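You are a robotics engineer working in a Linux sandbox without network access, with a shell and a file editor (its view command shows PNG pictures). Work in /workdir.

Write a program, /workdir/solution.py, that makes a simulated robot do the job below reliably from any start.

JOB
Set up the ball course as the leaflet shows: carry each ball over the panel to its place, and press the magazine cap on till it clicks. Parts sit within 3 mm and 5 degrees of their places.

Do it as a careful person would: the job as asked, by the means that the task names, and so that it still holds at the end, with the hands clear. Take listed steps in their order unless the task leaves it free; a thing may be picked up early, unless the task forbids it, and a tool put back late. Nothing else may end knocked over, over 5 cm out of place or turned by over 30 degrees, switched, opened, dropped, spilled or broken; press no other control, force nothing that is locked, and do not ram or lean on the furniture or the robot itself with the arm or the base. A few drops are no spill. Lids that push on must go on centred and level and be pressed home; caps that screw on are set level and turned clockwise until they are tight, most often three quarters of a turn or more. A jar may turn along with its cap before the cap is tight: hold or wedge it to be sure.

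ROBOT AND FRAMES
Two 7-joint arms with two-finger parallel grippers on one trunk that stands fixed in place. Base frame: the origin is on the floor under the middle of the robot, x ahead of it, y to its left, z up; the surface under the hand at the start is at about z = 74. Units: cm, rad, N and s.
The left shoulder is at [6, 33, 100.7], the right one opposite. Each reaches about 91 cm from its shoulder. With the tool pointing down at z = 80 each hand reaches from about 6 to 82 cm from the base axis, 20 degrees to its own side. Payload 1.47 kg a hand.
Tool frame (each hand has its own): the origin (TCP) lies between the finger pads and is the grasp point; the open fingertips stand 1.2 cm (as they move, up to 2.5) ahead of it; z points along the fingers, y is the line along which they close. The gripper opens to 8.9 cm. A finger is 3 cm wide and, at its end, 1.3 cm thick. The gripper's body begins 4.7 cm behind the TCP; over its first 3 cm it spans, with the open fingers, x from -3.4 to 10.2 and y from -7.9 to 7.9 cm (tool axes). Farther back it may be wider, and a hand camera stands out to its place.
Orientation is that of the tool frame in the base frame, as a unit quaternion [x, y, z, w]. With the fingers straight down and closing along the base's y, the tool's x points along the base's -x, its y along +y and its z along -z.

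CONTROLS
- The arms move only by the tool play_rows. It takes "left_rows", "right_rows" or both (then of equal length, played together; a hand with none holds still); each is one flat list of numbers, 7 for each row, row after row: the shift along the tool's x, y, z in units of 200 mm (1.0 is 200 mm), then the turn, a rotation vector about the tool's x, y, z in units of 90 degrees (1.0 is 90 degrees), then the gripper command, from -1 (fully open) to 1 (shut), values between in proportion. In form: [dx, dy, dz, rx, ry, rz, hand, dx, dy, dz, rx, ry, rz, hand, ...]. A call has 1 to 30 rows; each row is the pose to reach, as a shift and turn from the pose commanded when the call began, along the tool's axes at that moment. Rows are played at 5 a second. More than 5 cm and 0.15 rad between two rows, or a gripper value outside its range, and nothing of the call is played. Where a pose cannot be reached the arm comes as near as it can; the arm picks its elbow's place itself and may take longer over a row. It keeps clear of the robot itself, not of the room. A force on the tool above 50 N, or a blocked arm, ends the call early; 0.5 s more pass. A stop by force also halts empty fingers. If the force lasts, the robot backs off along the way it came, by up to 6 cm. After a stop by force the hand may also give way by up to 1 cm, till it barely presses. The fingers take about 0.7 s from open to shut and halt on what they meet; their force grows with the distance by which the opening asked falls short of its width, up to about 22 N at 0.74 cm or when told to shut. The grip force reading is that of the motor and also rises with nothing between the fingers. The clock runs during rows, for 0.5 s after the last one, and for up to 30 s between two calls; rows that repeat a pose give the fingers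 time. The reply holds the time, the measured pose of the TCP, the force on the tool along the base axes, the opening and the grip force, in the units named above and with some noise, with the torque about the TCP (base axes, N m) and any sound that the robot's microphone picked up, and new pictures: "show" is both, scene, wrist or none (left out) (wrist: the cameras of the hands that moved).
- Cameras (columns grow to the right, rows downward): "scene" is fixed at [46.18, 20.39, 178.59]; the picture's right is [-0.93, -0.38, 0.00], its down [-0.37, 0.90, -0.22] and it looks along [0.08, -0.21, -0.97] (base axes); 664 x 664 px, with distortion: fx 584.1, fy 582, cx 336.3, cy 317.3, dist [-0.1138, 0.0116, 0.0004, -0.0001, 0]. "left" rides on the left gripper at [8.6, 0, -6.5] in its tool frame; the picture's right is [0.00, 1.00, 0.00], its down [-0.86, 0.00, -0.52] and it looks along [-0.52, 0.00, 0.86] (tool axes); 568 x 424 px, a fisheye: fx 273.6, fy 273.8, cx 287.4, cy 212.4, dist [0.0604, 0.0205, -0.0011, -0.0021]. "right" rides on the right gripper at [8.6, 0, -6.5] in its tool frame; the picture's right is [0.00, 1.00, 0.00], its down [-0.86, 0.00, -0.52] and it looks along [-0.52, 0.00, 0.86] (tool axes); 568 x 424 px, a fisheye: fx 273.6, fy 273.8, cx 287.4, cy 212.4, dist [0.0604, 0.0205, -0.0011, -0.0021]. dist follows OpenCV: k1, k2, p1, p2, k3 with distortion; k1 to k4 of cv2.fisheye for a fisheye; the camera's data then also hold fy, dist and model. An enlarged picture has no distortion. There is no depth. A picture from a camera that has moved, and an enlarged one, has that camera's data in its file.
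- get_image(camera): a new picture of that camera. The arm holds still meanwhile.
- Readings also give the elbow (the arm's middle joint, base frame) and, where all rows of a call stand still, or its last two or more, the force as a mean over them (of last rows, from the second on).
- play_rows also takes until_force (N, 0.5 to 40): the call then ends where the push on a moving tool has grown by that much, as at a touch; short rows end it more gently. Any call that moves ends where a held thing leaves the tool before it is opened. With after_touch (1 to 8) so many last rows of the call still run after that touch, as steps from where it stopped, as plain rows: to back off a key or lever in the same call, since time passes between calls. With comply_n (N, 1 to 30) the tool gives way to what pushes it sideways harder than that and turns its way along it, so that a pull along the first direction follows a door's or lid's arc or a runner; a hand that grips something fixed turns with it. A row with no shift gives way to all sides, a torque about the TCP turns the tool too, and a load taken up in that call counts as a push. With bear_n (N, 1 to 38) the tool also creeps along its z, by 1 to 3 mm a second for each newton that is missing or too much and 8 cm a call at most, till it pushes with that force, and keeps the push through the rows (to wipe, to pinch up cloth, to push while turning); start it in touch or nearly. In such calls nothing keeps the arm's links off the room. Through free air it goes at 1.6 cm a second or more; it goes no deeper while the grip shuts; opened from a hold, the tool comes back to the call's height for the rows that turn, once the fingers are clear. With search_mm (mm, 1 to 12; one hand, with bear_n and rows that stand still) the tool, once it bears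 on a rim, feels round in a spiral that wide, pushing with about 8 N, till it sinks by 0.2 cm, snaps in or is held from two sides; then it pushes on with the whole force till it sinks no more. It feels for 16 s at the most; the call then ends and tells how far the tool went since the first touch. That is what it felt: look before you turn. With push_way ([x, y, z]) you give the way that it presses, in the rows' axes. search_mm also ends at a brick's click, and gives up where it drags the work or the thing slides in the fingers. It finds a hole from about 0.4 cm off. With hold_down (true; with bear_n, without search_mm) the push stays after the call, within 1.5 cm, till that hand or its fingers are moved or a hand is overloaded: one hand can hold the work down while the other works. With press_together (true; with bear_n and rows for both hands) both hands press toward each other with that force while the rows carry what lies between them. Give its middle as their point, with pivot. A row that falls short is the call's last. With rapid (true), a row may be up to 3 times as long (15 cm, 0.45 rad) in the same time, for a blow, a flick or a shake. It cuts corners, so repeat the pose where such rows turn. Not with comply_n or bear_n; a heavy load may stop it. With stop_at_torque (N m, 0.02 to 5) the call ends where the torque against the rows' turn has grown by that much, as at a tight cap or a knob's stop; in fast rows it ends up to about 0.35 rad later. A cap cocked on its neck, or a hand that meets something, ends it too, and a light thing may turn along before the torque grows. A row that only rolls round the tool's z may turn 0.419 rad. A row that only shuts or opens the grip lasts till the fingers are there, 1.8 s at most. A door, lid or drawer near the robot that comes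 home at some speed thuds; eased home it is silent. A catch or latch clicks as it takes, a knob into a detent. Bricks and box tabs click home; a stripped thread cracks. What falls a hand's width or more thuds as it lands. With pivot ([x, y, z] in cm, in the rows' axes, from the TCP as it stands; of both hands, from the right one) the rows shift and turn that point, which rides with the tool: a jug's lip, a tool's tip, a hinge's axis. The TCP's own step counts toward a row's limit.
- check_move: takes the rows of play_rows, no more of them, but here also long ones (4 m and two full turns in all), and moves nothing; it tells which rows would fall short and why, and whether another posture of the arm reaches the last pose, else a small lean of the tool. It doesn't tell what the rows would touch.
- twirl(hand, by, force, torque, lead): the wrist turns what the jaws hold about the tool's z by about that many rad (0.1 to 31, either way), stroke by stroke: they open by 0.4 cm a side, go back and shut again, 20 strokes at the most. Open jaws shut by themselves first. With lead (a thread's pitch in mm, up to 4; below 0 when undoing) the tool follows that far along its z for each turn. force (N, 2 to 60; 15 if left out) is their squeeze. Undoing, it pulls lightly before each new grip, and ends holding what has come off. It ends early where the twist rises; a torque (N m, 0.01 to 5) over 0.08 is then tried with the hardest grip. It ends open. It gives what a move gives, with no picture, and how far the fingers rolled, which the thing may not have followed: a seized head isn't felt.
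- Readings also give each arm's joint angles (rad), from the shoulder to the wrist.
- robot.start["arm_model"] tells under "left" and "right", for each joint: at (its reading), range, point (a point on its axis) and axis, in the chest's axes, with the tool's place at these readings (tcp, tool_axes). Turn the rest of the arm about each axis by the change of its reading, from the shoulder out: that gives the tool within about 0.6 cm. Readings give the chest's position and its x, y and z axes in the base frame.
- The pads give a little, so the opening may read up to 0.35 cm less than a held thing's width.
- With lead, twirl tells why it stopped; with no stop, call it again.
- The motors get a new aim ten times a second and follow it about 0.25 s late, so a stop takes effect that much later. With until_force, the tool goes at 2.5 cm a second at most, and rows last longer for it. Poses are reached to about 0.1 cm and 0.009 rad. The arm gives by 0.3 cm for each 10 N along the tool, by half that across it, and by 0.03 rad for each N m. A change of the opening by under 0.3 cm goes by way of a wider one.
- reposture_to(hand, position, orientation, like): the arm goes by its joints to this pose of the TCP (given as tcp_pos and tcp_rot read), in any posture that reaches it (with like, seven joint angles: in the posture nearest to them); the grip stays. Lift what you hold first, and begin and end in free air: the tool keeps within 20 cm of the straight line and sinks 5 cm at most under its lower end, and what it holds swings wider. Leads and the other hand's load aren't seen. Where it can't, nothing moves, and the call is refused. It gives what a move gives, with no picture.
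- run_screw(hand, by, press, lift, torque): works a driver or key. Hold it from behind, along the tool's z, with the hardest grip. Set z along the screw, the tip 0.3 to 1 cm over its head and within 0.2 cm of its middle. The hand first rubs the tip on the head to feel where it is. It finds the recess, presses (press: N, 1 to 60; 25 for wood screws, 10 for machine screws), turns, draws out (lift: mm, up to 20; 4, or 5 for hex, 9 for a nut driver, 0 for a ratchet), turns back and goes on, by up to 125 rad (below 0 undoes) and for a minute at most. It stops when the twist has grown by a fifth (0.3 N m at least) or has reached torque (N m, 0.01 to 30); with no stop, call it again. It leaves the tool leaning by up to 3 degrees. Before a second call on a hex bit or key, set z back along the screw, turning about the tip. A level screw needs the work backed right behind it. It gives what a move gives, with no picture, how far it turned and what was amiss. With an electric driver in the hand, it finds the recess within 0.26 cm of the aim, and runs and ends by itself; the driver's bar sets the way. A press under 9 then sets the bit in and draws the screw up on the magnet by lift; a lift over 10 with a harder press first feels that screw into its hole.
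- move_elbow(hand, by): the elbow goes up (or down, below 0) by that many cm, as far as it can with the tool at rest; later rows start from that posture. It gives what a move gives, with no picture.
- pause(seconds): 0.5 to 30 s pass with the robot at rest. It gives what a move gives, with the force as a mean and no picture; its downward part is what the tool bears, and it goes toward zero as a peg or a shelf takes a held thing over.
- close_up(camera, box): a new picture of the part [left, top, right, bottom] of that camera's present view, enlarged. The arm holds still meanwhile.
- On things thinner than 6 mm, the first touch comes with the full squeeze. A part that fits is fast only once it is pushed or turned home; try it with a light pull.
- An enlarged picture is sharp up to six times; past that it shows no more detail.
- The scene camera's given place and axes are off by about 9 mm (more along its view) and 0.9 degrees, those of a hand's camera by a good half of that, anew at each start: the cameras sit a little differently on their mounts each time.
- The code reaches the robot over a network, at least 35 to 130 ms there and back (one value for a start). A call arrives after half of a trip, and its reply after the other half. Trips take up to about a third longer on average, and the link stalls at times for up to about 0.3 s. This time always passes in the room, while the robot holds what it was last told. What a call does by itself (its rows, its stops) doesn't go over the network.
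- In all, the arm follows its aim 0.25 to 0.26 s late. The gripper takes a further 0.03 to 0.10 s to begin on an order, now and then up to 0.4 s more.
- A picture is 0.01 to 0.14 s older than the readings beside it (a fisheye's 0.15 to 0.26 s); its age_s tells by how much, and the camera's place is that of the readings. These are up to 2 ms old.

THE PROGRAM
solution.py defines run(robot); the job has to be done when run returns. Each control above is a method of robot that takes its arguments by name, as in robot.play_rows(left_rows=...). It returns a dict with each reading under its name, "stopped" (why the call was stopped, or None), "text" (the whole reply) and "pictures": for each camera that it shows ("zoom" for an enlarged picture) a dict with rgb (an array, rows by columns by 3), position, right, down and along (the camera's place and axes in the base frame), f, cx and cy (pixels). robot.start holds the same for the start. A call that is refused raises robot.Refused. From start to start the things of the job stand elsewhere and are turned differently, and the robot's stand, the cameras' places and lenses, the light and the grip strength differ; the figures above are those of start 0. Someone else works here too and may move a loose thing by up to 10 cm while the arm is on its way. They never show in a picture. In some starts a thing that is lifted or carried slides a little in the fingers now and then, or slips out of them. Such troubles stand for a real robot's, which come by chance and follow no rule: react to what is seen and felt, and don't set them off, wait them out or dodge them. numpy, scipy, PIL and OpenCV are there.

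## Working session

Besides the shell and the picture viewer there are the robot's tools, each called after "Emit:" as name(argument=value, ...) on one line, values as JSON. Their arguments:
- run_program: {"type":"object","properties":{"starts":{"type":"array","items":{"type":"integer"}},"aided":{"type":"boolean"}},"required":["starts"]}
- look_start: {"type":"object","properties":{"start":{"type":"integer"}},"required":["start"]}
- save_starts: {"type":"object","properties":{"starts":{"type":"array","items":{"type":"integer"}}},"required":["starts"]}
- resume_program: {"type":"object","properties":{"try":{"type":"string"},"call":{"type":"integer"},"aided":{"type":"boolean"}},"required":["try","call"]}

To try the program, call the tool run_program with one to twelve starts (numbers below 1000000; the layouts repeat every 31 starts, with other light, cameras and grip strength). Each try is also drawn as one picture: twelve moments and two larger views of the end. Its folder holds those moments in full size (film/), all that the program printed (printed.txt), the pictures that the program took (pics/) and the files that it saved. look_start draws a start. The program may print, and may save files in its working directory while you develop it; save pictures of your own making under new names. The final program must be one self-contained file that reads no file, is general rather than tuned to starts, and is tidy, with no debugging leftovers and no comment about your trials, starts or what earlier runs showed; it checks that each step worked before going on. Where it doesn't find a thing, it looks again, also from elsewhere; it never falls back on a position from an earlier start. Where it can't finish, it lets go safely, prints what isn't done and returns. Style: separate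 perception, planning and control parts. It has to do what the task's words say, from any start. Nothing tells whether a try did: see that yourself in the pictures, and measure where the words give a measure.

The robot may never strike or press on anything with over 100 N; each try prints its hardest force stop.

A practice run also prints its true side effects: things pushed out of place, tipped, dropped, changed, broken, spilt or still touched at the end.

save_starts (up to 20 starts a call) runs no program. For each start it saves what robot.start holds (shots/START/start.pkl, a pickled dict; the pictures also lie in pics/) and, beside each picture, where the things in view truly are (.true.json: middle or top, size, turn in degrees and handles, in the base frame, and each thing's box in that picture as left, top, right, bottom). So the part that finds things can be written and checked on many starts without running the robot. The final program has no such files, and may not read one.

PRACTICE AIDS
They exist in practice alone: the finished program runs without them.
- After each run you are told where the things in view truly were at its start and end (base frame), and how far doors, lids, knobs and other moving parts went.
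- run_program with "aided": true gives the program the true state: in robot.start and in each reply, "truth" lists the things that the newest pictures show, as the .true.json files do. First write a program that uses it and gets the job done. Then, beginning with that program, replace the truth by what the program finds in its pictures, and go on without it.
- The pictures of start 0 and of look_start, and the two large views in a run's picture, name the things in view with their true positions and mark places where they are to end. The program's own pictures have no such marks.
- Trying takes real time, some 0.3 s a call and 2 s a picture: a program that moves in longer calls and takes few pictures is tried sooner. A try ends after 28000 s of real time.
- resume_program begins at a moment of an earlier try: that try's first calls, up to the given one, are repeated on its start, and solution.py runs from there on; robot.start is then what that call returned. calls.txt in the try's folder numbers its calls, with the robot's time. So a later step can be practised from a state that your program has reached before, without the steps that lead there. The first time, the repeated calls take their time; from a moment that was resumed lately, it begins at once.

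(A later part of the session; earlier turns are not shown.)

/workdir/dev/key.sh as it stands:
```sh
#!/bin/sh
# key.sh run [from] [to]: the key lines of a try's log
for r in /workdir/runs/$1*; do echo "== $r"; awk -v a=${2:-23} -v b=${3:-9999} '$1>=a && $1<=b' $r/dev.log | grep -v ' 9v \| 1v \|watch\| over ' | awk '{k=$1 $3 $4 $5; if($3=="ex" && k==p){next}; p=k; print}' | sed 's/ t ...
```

Emit:
run_program(starts=[103,107,108,109,114,115,116,117,120,121,122,123], aided=true)

```text
start 103: the program ran to its end; ended at 465 s after 247 calls; force stops 0; side effects: none; picture: runs/016_start103/film.png
truly, at the start (base frame, cm): magazine tube middle [72.0, 34.8, 80.1], turned 31.0 degrees; tall ball stand middle [49.1, 7.7, 79.4], turned -16.0 degrees; short ball stand middle [47.5, -8.0, 77.4], turned 130.0 degrees; hurdle plate middle [41.0, 7.9, 79.0], turned -98.0 degrees; practice ball middle [62.3, -34.6, 75.9], turned -136.0 degrees; practice ball middle [37.6, -3.1, 75.9], turned 37.0 degrees; practice ball middle [41.3, -18.8, 75.9], turned -46.0 degrees; practice ball middle [62.2, -14.5, 75.9], turned -17.0 degrees; practice ball middle [69.3, -26.2, 75.9], turned -71.0 degrees; magazine cap middle [52.6, 36.6, 74.9], turned 168.0 degrees; parts rack middle [42.0, 14.9, 75.3], turned -98.0 degrees; ball rack middle [56.5, -23.5, 74.5], turned -90.0 degrees
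truly, at the end (base frame, cm): magazine tube middle [60.5, 16.5, 83.7], turned 11.0 degrees; tall ball stand middle [64.5, -6.0, 82.8], turned 4.0 degrees; short ball stand middle [56.5, -6.0, 80.8], turned 130.0 degrees; hurdle plate middle [60.6, 5.0, 81.2], turned 0.0 degrees; practice ball middle [60.4, 16.6, 79.5], turned -36.0 degrees; practice ball middle [60.5, 16.4, 83.3], turned 69.0 degrees; practice ball middle [60.4, 16.6, 87.1], turned -15.0 degrees; practice ball middle [64.5, -6.0, 89.6], turned 112.0 degrees; practice ball middle [56.5, -6.0, 85.6], turned -60.0 degrees; magazine cap middle [60.5, 16.5, 89.9], turned 158.0 degrees
The ball course is set up.
real 1078 cpu 155

start 107: the program ran to its end; ended at 444 s after 281 calls; force stops 0; side effects: none; picture: runs/016_start107/film.png
truly, at the start (base frame, cm): magazine tube middle [71.7, 15.5, 80.1], turned -25.0 degrees; tall ball stand middle [51.3, -2.3, 79.4], turned 178.0 degrees; short ball stand middle [53.7, 29.2, 77.4], turned -149.0 degrees; hurdle plate middle [40.9, 9.2, 79.0], turned -93.0 degrees; practice ball middle [47.1, -9.8, 75.9], turned -130.0 degrees; practice ball middle [70.7, 4.4, 75.9], turned 59.0 degrees; practice ball middle [61.5, -37.6, 75.9], turned -29.0 degrees; practice ball middle [40.9, -20.2, 75.9], turned -108.0 degrees; practice ball middle [44.6, -3.1, 75.9], turned -159.0 degrees; magazine cap middle [62.5, 36.5, 74.9], turned -142.0 degrees; parts rack middle [41.2, 16.2, 75.3], turned -93.0 degrees; ball rack middle [56.5, -23.5, 74.5], turned -90.0 degrees
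truly, at the end (base frame, cm): magazine tube middle [60.4, 16.5, 83.7], turned -25.0 degrees; tall ball stand middle [64.5, -6.0, 82.8], turned -141.0 degrees; short ball stand middle [56.5, -6.0, 80.8], turned 170.0 degrees; hurdle plate middle [60.6, 5.0, 81.2], turned 0.0 degrees; practice ball middle [60.3, 16.5, 79.5], turned -57.0 degrees; practice ball middle [64.5, -6.0, 89.6], turned -87.0 degrees; practice ball middle [56.5, -6.0, 85.6], turned -149.0 degrees; magazine cap middle [60.4, 16.5, 89.9], turned -162.0 degrees
The ball course is set up.
real 1062 cpu 107

start 108: the program ran to its end; ended at 426 s after 238 calls; force stops 0; side effects: none; picture: runs/016_start108/film.png
truly, at the start (base frame, cm): magazine tube middle [79.5, 5.1, 80.1], turned 67.0 degrees; tall ball stand middle [50.3, 43.4, 79.4], turned -131.0 degrees; short ball stand middle [43.7, 20.9, 75.5], turned 53.0 degrees; hurdle plate middle [52.5, 4.8, 79.0], turned -81.0 degrees; practice ball middle [46.0, -26.4, 75.9], turned 153.0 degrees; practice ball middle [55.5, -12.1, 75.9], turned -22.0 degrees; practice ball middle [78.0, -11.2, 75.9], turned 150.0 degrees; practice ball middle [46.9, -16.6, 75.9], turned -73.0 degrees; practice ball middle [47.6, -5.8, 75.9], turned -168.0 degrees; magazine cap middle [60.8, 31.5, 74.9], turned 40.0 degrees; parts rack middle [51.4, 11.7, 75.3], turned -81.0 degrees; ball rack middle [61.5, -23.5, 74.5], turned -90.0 degrees
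truly, at the end (base frame, cm): magazine tube middle [65.5, 16.5, 83.7], turned 66.0 degrees; tall ball stand middle [50.3, 43.4, 79.4], turned -131.0 degrees; short ball stand middle [50.8, 2.0, 76.8], turned -89.0 degrees; hurdle plate middle [65.5, 5.0, 81.2], turned 0.0 degrees; practice ball middle [65.7, 16.6, 79.5], turned -143.0 degrees; practice ball middle [65.4, 16.5, 83.3], turned -42.0 degrees; practice ball middle [46.9, -16.6, 75.9], turned -73.0 degrees; practice ball middle [47.6, -5.8, 75.9], turned -168.0 degrees; magazine cap middle [65.5, 16.5, 89.9], turned 40.0 degrees
Setback: the short stand slipped out of the fingers.
Setback: the short stand slid in the fingers.
Setback: the short stand slid in the fingers.
Giving up: the short stand could not be put in its place.
Not in place: short stand, tall stand, orange ball, green ball
real 1069 cpu 139

start 109: the program ran to its end; ended at 436 s after 252 calls; force stops 0; side effects: none; picture: runs/016_start109/film.png
truly, at the start (base frame, cm): magazine tube middle [41.6, 34.1, 80.1], turned -174.0 degrees; tall ball stand middle [53.0, 30.7, 79.4], turned 55.0 degrees; short ball stand middle [69.7, 9.8, 77.4], turned 79.0 degrees; hurdle plate middle [37.6, 4.9, 79.0], turned -101.0 degrees; practice ball middle [44.3, -16.4, 75.9], turned 54.0 degrees; practice ball middle [46.1, -31.1, 76.4], turned -89.0 degrees; practice ball middle [70.8, -4.4, 75.9], turned 171.0 degrees; practice ball middle [37.0, -6.2, 75.9], turned 92.0 degrees; practice ball middle [69.3, -11.8, 75.9], turned -171.0 degrees; magazine cap middle [49.5, 22.3, 74.9], turned 20.0 degrees; parts rack middle [39.0, 11.7, 75.3], turned -101.0 degrees; ball rack middle [55.2, -31.0, 74.5], turned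 -94.0 degrees
truly, at the end (base frame, cm): magazine tube middle [55.5, 11.5, 83.7], turned 167.0 degrees; tall ball stand middle [59.5, -11.0, 82.8], turned 14.0 degrees; short ball stand middle [51.5, -11.0, 80.8], turned 49.0 degrees; hurdle plate middle [55.5, 0.0, 81.2], turned 180.0 degrees; practice ball middle [55.5, 11.4, 79.5], turned 35.0 degrees; practice ball middle [55.6, 11.7, 83.3], turned -40.0 degrees; practice ball middle [59.5, -11.0, 89.6], turned 72.0 degrees; practice ball middle [51.5, -11.0, 85.6], turned -151.0 degrees; magazine cap middle [55.5, 11.5, 89.9], turned -50.0 degrees
The ball course is set up.
real 1047 cpu 110

start 114: the program ran to its end; ended at 401 s after 247 calls; force stops 0; side effects: none; picture: runs/016_start114/film.png
truly, at the start (base frame, cm): magazine tube middle [84.1, 34.8, 80.1], turned 38.0 degrees; tall ball stand middle [69.6, 20.2, 79.4], turned -21.0 degrees; short ball stand middle [74.5, 28.1, 77.4], turned -86.0 degrees; hurdle plate middle [42.7, 9.8, 79.0], turned -85.0 degrees; practice ball middle [54.7, -35.7, 75.9], turned -129.0 degrees; practice ball middle [70.5, -12.6, 75.9], turned -124.0 degrees; practice ball middle [50.2, -5.3, 75.9], turned -57.0 degrees; practice ball middle [74.3, -27.6, 75.9], turned 132.0 degrees; practice ball middle [41.5, -15.6, 75.9], turned -144.0 degrees; magazine cap middle [58.5, 30.0, 74.9], turned 89.0 degrees; ball rack middle [56.5, -23.5, 74.5], turned -90.0 degrees
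truly, at the end (base frame, cm): magazine tube middle [60.5, 16.5, 83.7], turned 16.0 degrees; tall ball stand middle [64.5, -6.0, 82.8], turned -52.0 degrees; short ball stand middle [56.5, -6.0, 80.8], turned -146.0 degrees; hurdle plate middle [60.5, 5.0, 81.2], turned 0.0 degrees; practice ball middle [60.5, 16.4, 79.5], turned -89.0 degrees; practice ball middle [60.4, 16.7, 83.3], turned -56.0 degrees; practice ball middle [64.5, -6.0, 89.6], turned 161.0 degrees; practice ball middle [56.5, -6.0, 85.6], turned -144.0 degrees; magazine cap middle [60.5, 16.5, 89.9], turned 27.0 degrees
The ball course is set up.
real 927 cpu 88

start 115: the program ran to its end; ended at 500 s after 251 calls; force stops 0; side effects: none; picture: runs/016_start115/film.png
truly, at the start (base frame, cm): magazine tube middle [62.0, 22.5, 80.1], turned 61.0 degrees; tall ball stand middle [47.3, 39.2, 79.4], turned 13.0 degrees; short ball stand middle [63.9, 13.4, 77.4], turned -23.0 degrees; hurdle plate middle [35.7, 10.2, 79.0], turned -100.0 degrees; practice ball middle [60.4, -6.3, 75.9], turned 99.0 degrees; practice ball middle [39.8, -0.4, 75.9], turned -167.0 degrees; practice ball middle [31.6, -6.0, 75.9], turned 148.0 degrees; practice ball middle [53.9, -39.9, 75.9], turned -135.0 degrees; practice ball middle [31.5, -13.3, 75.9], turned 116.0 degrees; magazine cap middle [62.3, 3.5, 74.9], turned 147.0 degrees; parts rack middle [37.0, 17.1, 75.3], turned -100.0 degrees; ball rack middle [46.5, -23.5, 74.5], turned -90.0 degrees; leaflet middle [80.4, 14.5, 87.3], turned -89.0 degrees
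truly, at the end (base frame, cm): magazine tube middle [50.5, 16.5, 83.7], turned 51.0 degrees; tall ball stand middle [47.3, 39.2, 79.4], turned 13.0 degrees; short ball stand middle [32.5, 41.1, 77.4], turned 37.0 degrees; hurdle plate middle [50.4, 5.0, 81.2], turned 0.0 degrees; practice ball middle [60.4, -6.3, 75.9], turned 99.0 degrees; practice ball middle [39.8, -0.4, 75.9], turned -167.0 degrees; practice ball middle [31.6, -6.0, 75.9], turned 148.0 degrees; practice ball middle [53.9, -39.9, 75.9], turned -135.0 degrees; practice ball middle [31.5, -13.3, 75.9], turned 116.0 degrees; magazine cap middle [62.3, 3.5, 74.9], turned 147.0 degrees
Setback: the arm fell short of a pose.
Setback: the arm fell short of a pose.
Setback: the arm fell short of a pose.
Setback: no hand can take the black ball to its place.
Giving up: the black ball could not be put in its place.
Not in place: black ball, white ball, red ball, cap, short stand, tall stand, orange ball, green ball
real 1418 cpu 401

start 116: the program ran to its end; ended at 442 s after 265 calls; force stops 0; side effects: none; picture: runs/016_start116/film.png
truly, at the start (base frame, cm): magazine tube middle [54.2, 46.9, 80.1], turned 17.0 degrees; tall ball stand middle [74.0, 28.3, 79.4], turned -46.0 degrees; short ball stand middle [44.3, 41.3, 77.4], turned 93.0 degrees; hurdle plate middle [46.9, 16.8, 79.0], turned -90.0 degrees; practice ball middle [69.8, -29.0, 75.9], turned -165.0 degrees; practice ball middle [48.6, 5.0, 75.9], turned -137.0 degrees; practice ball middle [50.9, -33.2, 75.9], turned 100.0 degrees; practice ball middle [46.3, -16.3, 75.9], turned 115.0 degrees; practice ball middle [55.4, 7.2, 75.9], turned -161.0 degrees; magazine cap middle [62.9, 40.1, 74.9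], turned -136.0 degrees; parts rack middle [46.9, 23.8, 75.3], turned -90.0 degrees; ball rack middle [61.5, -18.5, 74.5], turned -90.0 degrees; leaflet middle [90.7, 19.4, 87.3], turned -90.0 degrees
truly, at the end (base frame, cm): magazine tube middle [65.5, 21.6, 83.7], turned -14.0 degrees; tall ball stand middle [69.5, -0.9, 82.8], turned -86.0 degrees; short ball stand middle [61.5, -1.0, 80.8], turned 53.0 degrees; hurdle plate middle [65.5, 10.0, 81.2], turned 0.0 degrees; practice ball middle [65.5, 21.7, 79.5], turned 152.0 degrees; practice ball middle [65.5, 21.4, 83.3], turned -118.0 degrees; practice ball middle [69.5, -0.9, 89.6], turned 125.0 degrees; practice ball middle [61.5, -1.0, 85.6], turned -111.0 degrees; magazine cap middle [65.5, 21.6, 89.9], turned -155.0 degrees
Setback: the cap could not be made out from above.
The ball course is set up.
real 1025 cpu 107

start 117: the program ran to its end; ended at 531 s after 320 calls; force stops 0; side effects: none; picture: runs/016_start117/film.png
truly, at the start (base frame, cm): magazine tube middle [64.8, 24.2, 80.1], turned 140.0 degrees; tall ball stand middle [46.1, 6.1, 79.4], turned -87.0 degrees; short ball stand middle [64.7, 0.8, 77.4], turned 40.0 degrees; hurdle plate middle [36.0, 4.6, 79.0], turned -90.0 degrees; practice ball middle [67.6, -6.8, 75.9], turned 173.0 degrees; practice ball middle [40.0, -39.0, 75.9], turned -32.0 degrees; practice ball middle [35.5, -10.0, 75.9], turned -66.0 degrees; practice ball middle [34.4, -21.9, 75.9], turned 156.0 degrees; practice ball middle [49.4, -44.1, 75.9], turned -55.0 degrees; magazine cap middle [44.2, 17.3, 74.9], turned -162.0 degrees; ball rack middle [51.5, -28.5, 74.5], turned -90.0 degrees; parts rack middle [36.0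, 11.6, 75.3], turned -90.0 degrees
truly, at the end (base frame, cm): magazine tube middle [55.5, 11.5, 83.7], turned 131.0 degrees; tall ball stand middle [59.5, -11.0, 82.8], turned -137.0 degrees; short ball stand middle [51.5, -11.0, 80.8], turned 0.0 degrees; hurdle plate middle [55.6, 0.0, 81.2], turned 180.0 degrees; practice ball middle [55.4, 11.6, 79.5], turned -128.0 degrees; practice ball middle [55.6, 11.4, 83.3], turned -20.0 degrees; practice ball middle [59.5, -11.0, 89.6], turned 166.0 degrees; practice ball middle [51.5, -11.0, 85.6], turned 5.0 degrees; magazine cap middle [55.5, 11.5, 89.9], turned -170.0 degrees
Setback: no hand can take the white ball to its place.
The ball course is set up.
real 1265 cpu 153

start 120: the program ran to its end; ended at 228 s after 122 calls; force stops 0; side effects: bc tube on the floor; picture: runs/016_start120/film.png
truly, at the start (base frame, cm): magazine tube middle [55.9, 28.0, 80.1], turned -161.0 degrees; tall ball stand middle [66.2, 27.9, 79.4], turned 48.0 degrees; short ball stand middle [67.0, 19.5, 75.5], turned 93.0 degrees; hurdle plate middle [42.9, 7.5, 79.0], turned -90.0 degrees; practice ball middle [71.8, -18.1, 75.9], turned -78.0 degrees; practice ball middle [68.3, -9.4, 75.9], turned -167.0 degrees; practice ball middle [43.9, -8.7, 75.9], turned -71.0 degrees; practice ball middle [37.4, -10.6, 75.9], turned -115.0 degrees; practice ball middle [58.9, -34.8, 75.9], turned 18.0 degrees; magazine cap middle [49.6, 42.2, 74.9], turned 131.0 degrees; parts rack middle [43.0, 14.5, 75.3], turned -90.0 degrees; ball rack middle [51.5, -23.5, 74.5], turned -90.0 degrees
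truly, at the end (base frame, cm): magazine tube middle [76.1, 151.8, 2.4], turned 68.0 degrees; tall ball stand middle [66.2, 27.9, 79.4], turned 48.0 degrees; short ball stand middle [67.0, 19.5, 75.5], turned 93.0 degrees; hurdle plate middle [55.6, 5.0, 81.2], turned 180.0 degrees; practice ball middle [71.8, -18.1, 75.9], turned -78.0 degrees; practice ball middle [68.3, -9.4, 75.9], turned -167.0 degrees; practice ball middle [43.9, -8.7, 75.9], turned -71.0 degrees; practice ball middle [37.4, -10.6, 75.9], turned -115.0 degrees; practice ball middle [58.9, -34.8, 75.9], turned 18.0 degrees; magazine cap middle [49.6, 42.2, 74.9], turned 131.0 degrees
Setback: the tube slipped out of the fingers.
Setback: the tube slipped out of the fingers.
Setback: the tube was not found.
Giving up: the tube could not be put in its place.
Not in place: tube, black ball, white ball, red ball, cap, short stand, tall stand, orange ball, green ball
real 730 cpu 114

start 121: the program ran to its end; ended at 593 s after 319 calls; force stops 1, the hardest at 50 N; side effects: none; picture: runs/016_start121/film.png
truly, at the start (base frame, cm): magazine tube middle [61.3, 21.3, 80.1], turned -67.0 degrees; tall ball stand middle [30.5, -11.7, 79.4], turned 116.0 degrees; short ball stand middle [49.4, 32.1, 77.4], turned 7.0 degrees; hurdle plate middle [36.1, 4.4, 79.0], turned -89.0 degrees; practice ball middle [34.3, -13.1, 75.9], turned -9.0 degrees; practice ball middle [40.3, -9.0, 75.9], turned 103.0 degrees; practice ball middle [68.2, -26.6, 75.9], turned -132.0 degrees; practice ball middle [38.9, -16.0, 75.9], turned -123.0 degrees; practice ball middle [30.1, -30.4, 75.9], turned -102.0 degrees; magazine cap middle [61.6, -5.2, 74.9], turned 121.0 degrees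; parts rack middle [35.9, 11.4, 75.3], turned -89.0 degrees; ball rack middle [46.5, -33.5, 74.5], turned -90.0 degrees
truly, at the end (base frame, cm): magazine tube middle [50.5, 6.5, 83.7], turned -87.0 degrees; tall ball stand middle [54.5, -16.0, 82.8], turned 96.0 degrees; short ball stand middle [46.5, -16.0, 80.8], turned -41.0 degrees; hurdle plate middle [50.5, -5.0, 81.2], turned 180.0 degrees; practice ball middle [50.6, 6.6, 79.5], turned -87.0 degrees; practice ball middle [50.5, 6.3, 83.3], turned 119.0 degrees; practice ball middle [50.5, 6.6, 87.1], turned -110.0 degrees; practice ball middle [54.5, -16.0, 89.6], turned -118.0 degrees; practice ball middle [46.5, -16.0, 85.6], turned -82.0 degrees; magazine cap middle [50.5, 6.5, 89.9], turned -139.0 degrees; ball rack middle [46.5, -33.5, 74.5], turned -90.0 degrees
Setback: the tube slipped out of the fingers.
Setback: stopped in row 3 (right hand): the force on the tool passed its limit at 50 N (the readings are from after the stop); the commanded pose is now the measured one.
The ball course is set up.
real 1315 cpu 223

start 122: the program ran to its end; ended at 459 s after 274 calls; force stops 0; side effects: none; picture: runs/016_start122/film.png
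truly, at the start (base frame, cm): magazine tube middle [66.7, 17.7, 80.1], turned 19.0 degrees; tall ball stand middle [40.9, 2.4, 79.4], turned -167.0 degrees; short ball stand middle [31.6, 31.6, 77.4], turned 64.0 degrees; hurdle plate middle [33.0, 6.7, 79.0], turned -84.0 degrees; practice ball middle [46.8, -40.1, 75.9], turned 153.0 degrees; practice ball middle [40.0, -5.0, 75.9], turned -135.0 degrees; practice ball middle [66.4, -23.1, 75.9], turned 179.0 degrees; practice ball middle [59.2, -24.7, 75.9], turned 117.0 degrees; practice ball middle [35.1, -12.0, 75.9], turned 125.0 degrees; magazine cap middle [50.1, 34.3, 74.9], turned 167.0 degrees; ball rack middle [46.5, -28.5, 74.5], turned -90.0 degrees; parts rack middle [32.2, 13.7, 75.3], turned -84.0 degrees
truly, at the end (base frame, cm): magazine tube middle [50.5, 11.5, 83.7], turned -1.0 degrees; tall ball stand middle [54.5, -11.0, 82.8], turned -157.0 degrees; short ball stand middle [46.5, -11.0, 80.8], turned 14.0 degrees; hurdle plate middle [50.6, 0.0, 81.2], turned 0.0 degrees; practice ball middle [50.7, 11.6, 79.5], turned -106.0 degrees; practice ball middle [50.4, 11.4, 83.3], turned -102.0 degrees; practice ball middle [54.5, -11.0, 89.6], turned 148.0 degrees; practice ball middle [46.5, -11.0, 85.6], turned 135.0 degrees; magazine cap middle [50.5, 11.5, 89.9], turned 148.0 degrees; ball rack middle [46.5, -28.5, 74.5], turned -90.0 degrees
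Setback: the cap could not be made out from above.
The ball course is set up.
real 1082 cpu 117

start 123: the program ran to its end; ended at 487 s after 249 calls; force stops 0; side effects: none; picture: runs/016_start123/film.png
truly, at the start (base frame, cm): magazine tube middle [73.2, 32.4, 80.1], turned 83.0 degrees; tall ball stand middle [77.4, 10.7, 79.4], turned 6.0 degrees; short ball stand middle [66.7, 38.8, 77.4], turned -2.0 degrees; hurdle plate middle [46.0, 16.7, 79.0], turned -88.0 degrees; practice ball middle [57.0, -22.9, 76.4], turned -117.0 degrees; practice ball middle [76.9, -15.3, 75.9], turned -122.0 degrees; practice ball middle [54.8, 0.5, 75.9], turned -161.0 degrees; practice ball middle [55.5, -9.7, 75.9], turned -92.0 degrees; practice ball middle [45.0, -29.3, 75.9], turned 60.0 degrees; magazine cap middle [55.9, 28.3, 74.9], turned 106.0 degrees; parts rack middle [45.7, 23.7, 75.3], turned -88.0 degrees; ball rack middle [60.8, -27.8, 74.5], turned -83.0 degrees
truly, at the end (base frame, cm): magazine tube middle [65.5, 16.5, 83.7], turned 62.0 degrees; tall ball stand middle [69.5, -6.0, 82.8], turned -4.0 degrees; short ball stand middle [61.5, -6.0, 80.8], turned -52.0 degrees; hurdle plate middle [65.6, 5.0, 81.2], turned 0.0 degrees; practice ball middle [65.6, 16.5, 79.5], turned -133.0 degrees; practice ball middle [65.3, 16.5, 83.3], turned -74.0 degrees; practice ball middle [69.5, -6.0, 89.6], turned -62.0 degrees; practice ball middle [61.5, -6.0, 85.6], turned 71.0 degrees; magazine cap middle [65.5, 16.5, 89.9], turned 116.0 degrees; parts rack middle [45.7, 23.7, 75.3], turned -88.0 degrees
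The ball course is set up.
real 1145 cpu 182
```

```bash
cd /workdir; dev/key.sh 016_start120 46 125; dev/key.sh 016_start121 46 110
```

```text
== /workdir/runs/016_start120
 46 90 ex hurdle plate 2vz 0.97 0.66 [-0. -0.5 0. ] [-6. -1. -2.] at [55.54 4.98 76.92] TERR [-0.6 -0.1 -0.3] t0
 46 90 PLAN tube left 0.0 gap 2.00 [56. 28. 85. -10. -0. 0.] [56. 17. 89. -20. 0. -0.]
 51 99 ex tube 1vz 0.77 1.29 [-0.6 -0.1 0.3] [-1. 3. 0.] at [55.89 27.96 74.03] TERR [0.1 -0.3 0.3] t0
 55 106 ex tube 1vz 0.75 1.08 [-0.1 0.7 0.2] [2. 1. -0.] at [55.84 28.02 77.09] TERR [0.6 0.3 0.9] t0
 55 106 grip [-0.06 -0.06 11.15] [-0.2 -0.6 -0.2] [2. -1. 0.] open 4.67
 56 108 call  row 7 (left hand): the held thing left the tool; the commanded pose is now the 
 56 108 TRUE slide tube [-8.7 -37.3 149.9] tilt 0 at [55.9, 28.0, 80.1] open 0.0
 56 108 >> Setback: the tube slipped out of the fingers.
 75 130 PLAN tube left 0.0 gap 2.00 [56. 28. 85. -10. -0. 0.] [56. 17. 89. -20. 0. -0.]
 79 156 ex tube 1vz 0.75 1.20 [-0.9 -0.9 0.1] [-2. 2. 0.] at [55.94 27.97 74.01] TERR [0.5 -0.2 0.1] t0
 83 163 ex tube 1vz 0.78 1.11 [-0.6 0.5 0.2] [2. 6. 0.] at [55.8 27.97 77.06] TERR [0.4 0.4 0.6] t0
 83 163 grip [0. -0.04 11.01] [-0.7 -0.4 -0.2] [1. -6. -0.] open 4.63
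 84 166 call  row 12 (left hand): the held thing left the tool; the commanded pose is now the
 84 166 TRUE slide tube [-296.3 -217.7 140.4] tilt 90 at [34.9, 47.0, 76.4] open 0.0
 84 166 >> Setback: the tube slipped out of the fingers.
 87 170 call play_rows thud, thud 
103 188 >> Setback: the tube was not found.
122 228 >> Giving up: the tube could not be put in its place.
122 228 >> Not in place: tube, black ball, white ball, red ball, cap, short stand, tall stand, orange ball, green ball
122 228 >> real 730 cpu 114
== /workdir/runs/016_start121
 48 93 call  row 7 (right hand): touch
 50 93 ex hurdle plate 2vz 0.94 0.68 [0.3 -0.3 -0. ] [-9. 3. 4.] at [50.52 -4.96 76.94] TERR [0.3 0.1 -1.1] t1
 50 93 grip [-0.04 0.03 7.9 ] [0.3 -0.5 0. ] [3. -3. 10.] open 0.60
 54 98 ex hurdle plate 2vz 0.96 0.78 [0. -0.5 -0.2] [-12. -1. 0.] at [50.52 -5.01 76.92] TERR [0.3 0.1 -0.3] t0
 54 98 PLAN tube left 0.0 gap 2.00 [61. 21. 85. -10. 0. 0.] [51. 7. 89. -30. 0. -0.]
 59 120 ex tube 1vz 0.74 1.21 [-0.3 -0.5 0.4] [-4. 1. 0.] at [61.32 21.31 74.04] TERR [0.3 0.3 0.4] t0
 63 126 ex tube 1vz 0.72 0.97 [0.1 1.1 -0. ] [5. -0. -0.] at [61.23 21.48 77.07] TERR [-0.5 0.9 0.7] t0
 63 126 grip [-0.05 -0.11 11.08] [-0.1 -1.1 0. ] [5. -1. 0.] open 4.65
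 64 129 call  row 8 (left hand): the held thing left the tool; the commanded pose is now the 
 64 129 TRUE slide tube [17.9 -49.5 149.6] tilt 0 at [61.4, 21.2, 80.1] open 0.01
 64 129 >> Setback: the tube slipped out of the fingers.
 83 151 PLAN tube left 0.0 gap 2.00 [61. 21. 85. -10. 0. 0.] [51. 7. 89. -30. 0. -0.]
 87 185 ex tube 1vz 0.75 1.13 [-0.3 -0.9 0.5] [-5. 2. -0.] at [61.35 21.19 74.05] TERR [-0.4 0.1 0.5] t0
 92 192 ex tube 1vz 0.75 0.98 [-0.2 0.5 -0.3] [-1. 1. -0.] at [61.32 21.23 77.08] TERR [0.4 0.7 -0.3] t0
 92 192 grip [-0.08 -0.05 11.16] [-0.3 -0.5 0.3] [-1. -1. 0.] open 4.58
 96 199 ex tube 2vz 0.60 0.70 [0.3 0.5 0.1] [-3. 0. -0.] at [50.4 6.48 82.57] TERR [-0.1 0.9 0.7] t0
 96 199 grip [-0.08 -0.06 11.15] [0. -0.1 -0.1] [-1. 1. -0.] open 4.58
103 211 call  row 7 (left hand): touch
105 211 ex tube 2vz 0.54 0.73 [-0.4 1. -0.1] [3. 5. -0.] at [50.49 6.6 77.62] TERR [0.2 0.9 0.2] t0
105 211 grip [-0.16 -0.07 11.16] [-0.8 -0.1 0.1] [2. -6. 0.] open 4.58
109 216 ex tube 2vz 0.76 1.07 [0.3 -0.3 -1. ] [-1. -7. -0.] at [50.52 6.57 77.52] TERR [0.1 0.7 -0.8] t0
109 216 PLAN black ball right 4.9 gap 0.48 [35. -13. 77. 130. 18. 0.] [51. 7. 93. 40. 0. -0.]
```

```bash
cd /workdir && dev/key.sh 016_start108 135 240
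```

```text
== /workdir/runs/016_start108
138 242 ex cap 1vz 0.83 0.98 [-0.6 -0.1 0.6] [-4. 14. -0.] at [60.81 31.42 76.94] TERR [-0.8 0.3 -0.6] t0
138 242 grip [-0.08 0.01 2.51] [-0.6 0.1 -0.6] [-4. -14. 0.] open 5.47
142 250 ex cap 2vz 0.93 0.67 [0.7 0.1 0.4] [13. -17. -0.] at [65.32 16.8 92.98] TERR [0.1 -0.1 -0.2] t1
142 250 grip [-0.01 -0.01 2.47] [0.7 -0.2 -0.4] [17. 17. 0.] open 5.47
145 258 call play_rows snap 
145 258 TRUE slide cap [-0.7 0.1 -8. ] tilt 0 at [65.6, 16.5, 89.9] open 5.47
147 258 ex cap 2vz 0.22 0.57 [-1.7 0.3 1.8] [-1. 72. -1.] at [65.56 16.53 88.48] TERR [-0. 0.4 -5.2] t0
147 258 grip [-0.18 0.01 1.74] [-1.7 0.2 -7.2] [2. -31. -0.] open 5.47
152 264 ex cap 2vz 0.91 0.85 [0.1 0.3 -0.2] [-4. -7. -0.] at [65.55 16.52 89. ] TERR [0.4 0.2 -0. ] t0
152 264 PLAN short stand right 2.8 gap 2.00 [41. 22. 77. 160. -7. -0.] [61. -6. 84. 30. 70. -0.]
157 274 ex short stand 1vz 0.84 0.70 [0.7 -0.5 -0.3] [-2. -0. -6.] at [46.78 19.75 74.74] TERR [-0.2 0.2 0.1] t77
161 281 ex short stand 1vz 0.95 0.08 [-0.1 -0.3 0.9] [-3. -5. -5.] at [46.74 19.71 77.82] TERR [0.3 -0.2 0.6] t77
161 281 grip [-5.83 -0.03 3.13] [-0.1 -0.3 -0.9] [2. -6. 5.] open 4.17
162 286 call  row 21 (right hand): the held thing left the tool; the commanded pose is now th
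162 286 TRUE slide short stand [-109.8 -9.1 95.5] tilt 102 at [50.8, 1.9, 76.8] open 0.01
162 286 >> Setback: the short stand slipped out of the fingers.
181 310 PLAN short stand right 5.1 gap 0.59 [48. 2. 77. 8. 32. -0.] [62. -7. 84. -60. -45. -0.]
185 334 ex short stand 1vz 0.42 1.49 [-3.2 0.1 -0. ] [0. 3. 2.] at [54.45 2.39 74.77] TERR [3.7 0.6 -12.5] t102
188 341 TRUE slide short stand [3. 0.6 -11.9] tilt 102 at [50.8, 1.7, 79.7] open 4.16
189 341 ex short stand 1vz 0.41 1.37 [0.8 1. -0.3] [10. -63. 9.] at [54.52 2.33 77.72] TERR [4. 1.7 -14.1] t102
189 341 grip [5.66 0.14 2.82] [12.1 1.4 -25.2] [-14. 456. 21.] open 4.16
189 341 >> Setback: the short stand slid in the fingers.
190 344 call  row 9 (right hand): touch
209 368 PLAN short stand right 4.9 gap 0.67 [48. 2. 77. 7. 32. 0.] [62. -7. 84. -60. -45. -0.]
213 390 ex short stand 1vz 0.42 1.43 [0.2 -0.7 -0. ] [-1. -0. -5.] at [54.52 2.33 74.76] TERR [4.3 0.7 -12.5] t103
217 398 TRUE slide short stand [3.6 0.2 -12.7] tilt 103 at [50.8, 2.0, 79.9] open 4.16
218 398 ex short stand 1vz 0.40 1.44 [-0.8 0.9 3.8] [-7. 109. 24.] at [54.38 2.54 78.22] TERR [4.1 0.9 -5.4] t103
218 398 grip [5.54 0.06 2.85] [12.2 0.6 -25.7] [-6. 461. 9.] open 4.16
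218 398 >> Setback: the short stand slid in the fingers.
219 401 call  row 9 (right hand): touch
238 425 >> Giving up: the short stand could not be put in its place.
238 425 >> Not in place: short stand, tall stand, orange ball, green ball
238 425 >> real 1069 cpu 139
```

```bash
cd /workdir; ls; wc -l src/*.py dev/*.py; cat build.sh; ls runs | tail -30
```

```text
build.sh
dev
pics
runs
shots
solution.py
src
src_v1
start0
v
   223 src/a_head.py
   243 src/b_things.py
   295 src/c_views.py
   186 src/d_find.py
    82 src/e_kin.py
   319 src/f_plan.py
   102 src/g_control.py
   430 src/h_job.py
    80 dev/common.py
    23 dev/e1.py
    26 dev/e2.py
    19 dev/e3.py
    40 dev/e4.py
   109 dev/e5.py
    18 dev/e6.py
     5 dev/ed.py
    83 dev/fit0.py
    13 dev/jumps.py
    39 dev/layouts.py
    87 dev/lib0.py
    30 dev/m1.py
    22 dev/m2.py
    39 dev/m3.py
    37 dev/m4.py
    14 dev/m5.py
    16 dev/mont.py
    89 dev/rec.py
    15 dev/replay.py
    10 dev/showrec.py
    11 dev/t1.py
     8 dev/t10.py
     9 dev/t11.py
    14 dev/t12.py
    27 dev/t13.py
    19 dev/t14.py
    13 dev/t15.py
    11 dev/t2.py
    13 dev/t3.py
    39 dev/t4.py
    20 dev/t5.py
    13 dev/t6.py
    15 dev/t7.py
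     6 dev/t8.py
    12 dev/t9.py
  2924 total
#!/bin/sh
cd /workdir
if [ "$1" = final ]; then cat src/[a-z]_*.py > solution.py; else cat src/[a-z]_*.py dev/rec.py > solution.py; fi
python3 -c "import ast;ast.parse(open('solution.py').read())"
013_start100
013_start101
013_start93
013_start94
013_start95
013_start96
013_start98
013_start99
014_start93
014_start94
014_start96
014_start97
015_start100
015_start101
015_start118
015_start93
015_start95
015_start97
016_start103
016_start107
016_start108
016_start109
016_start114
016_start115
016_start116
016_start117
016_start120
016_start121
016_start122
016_start123
```

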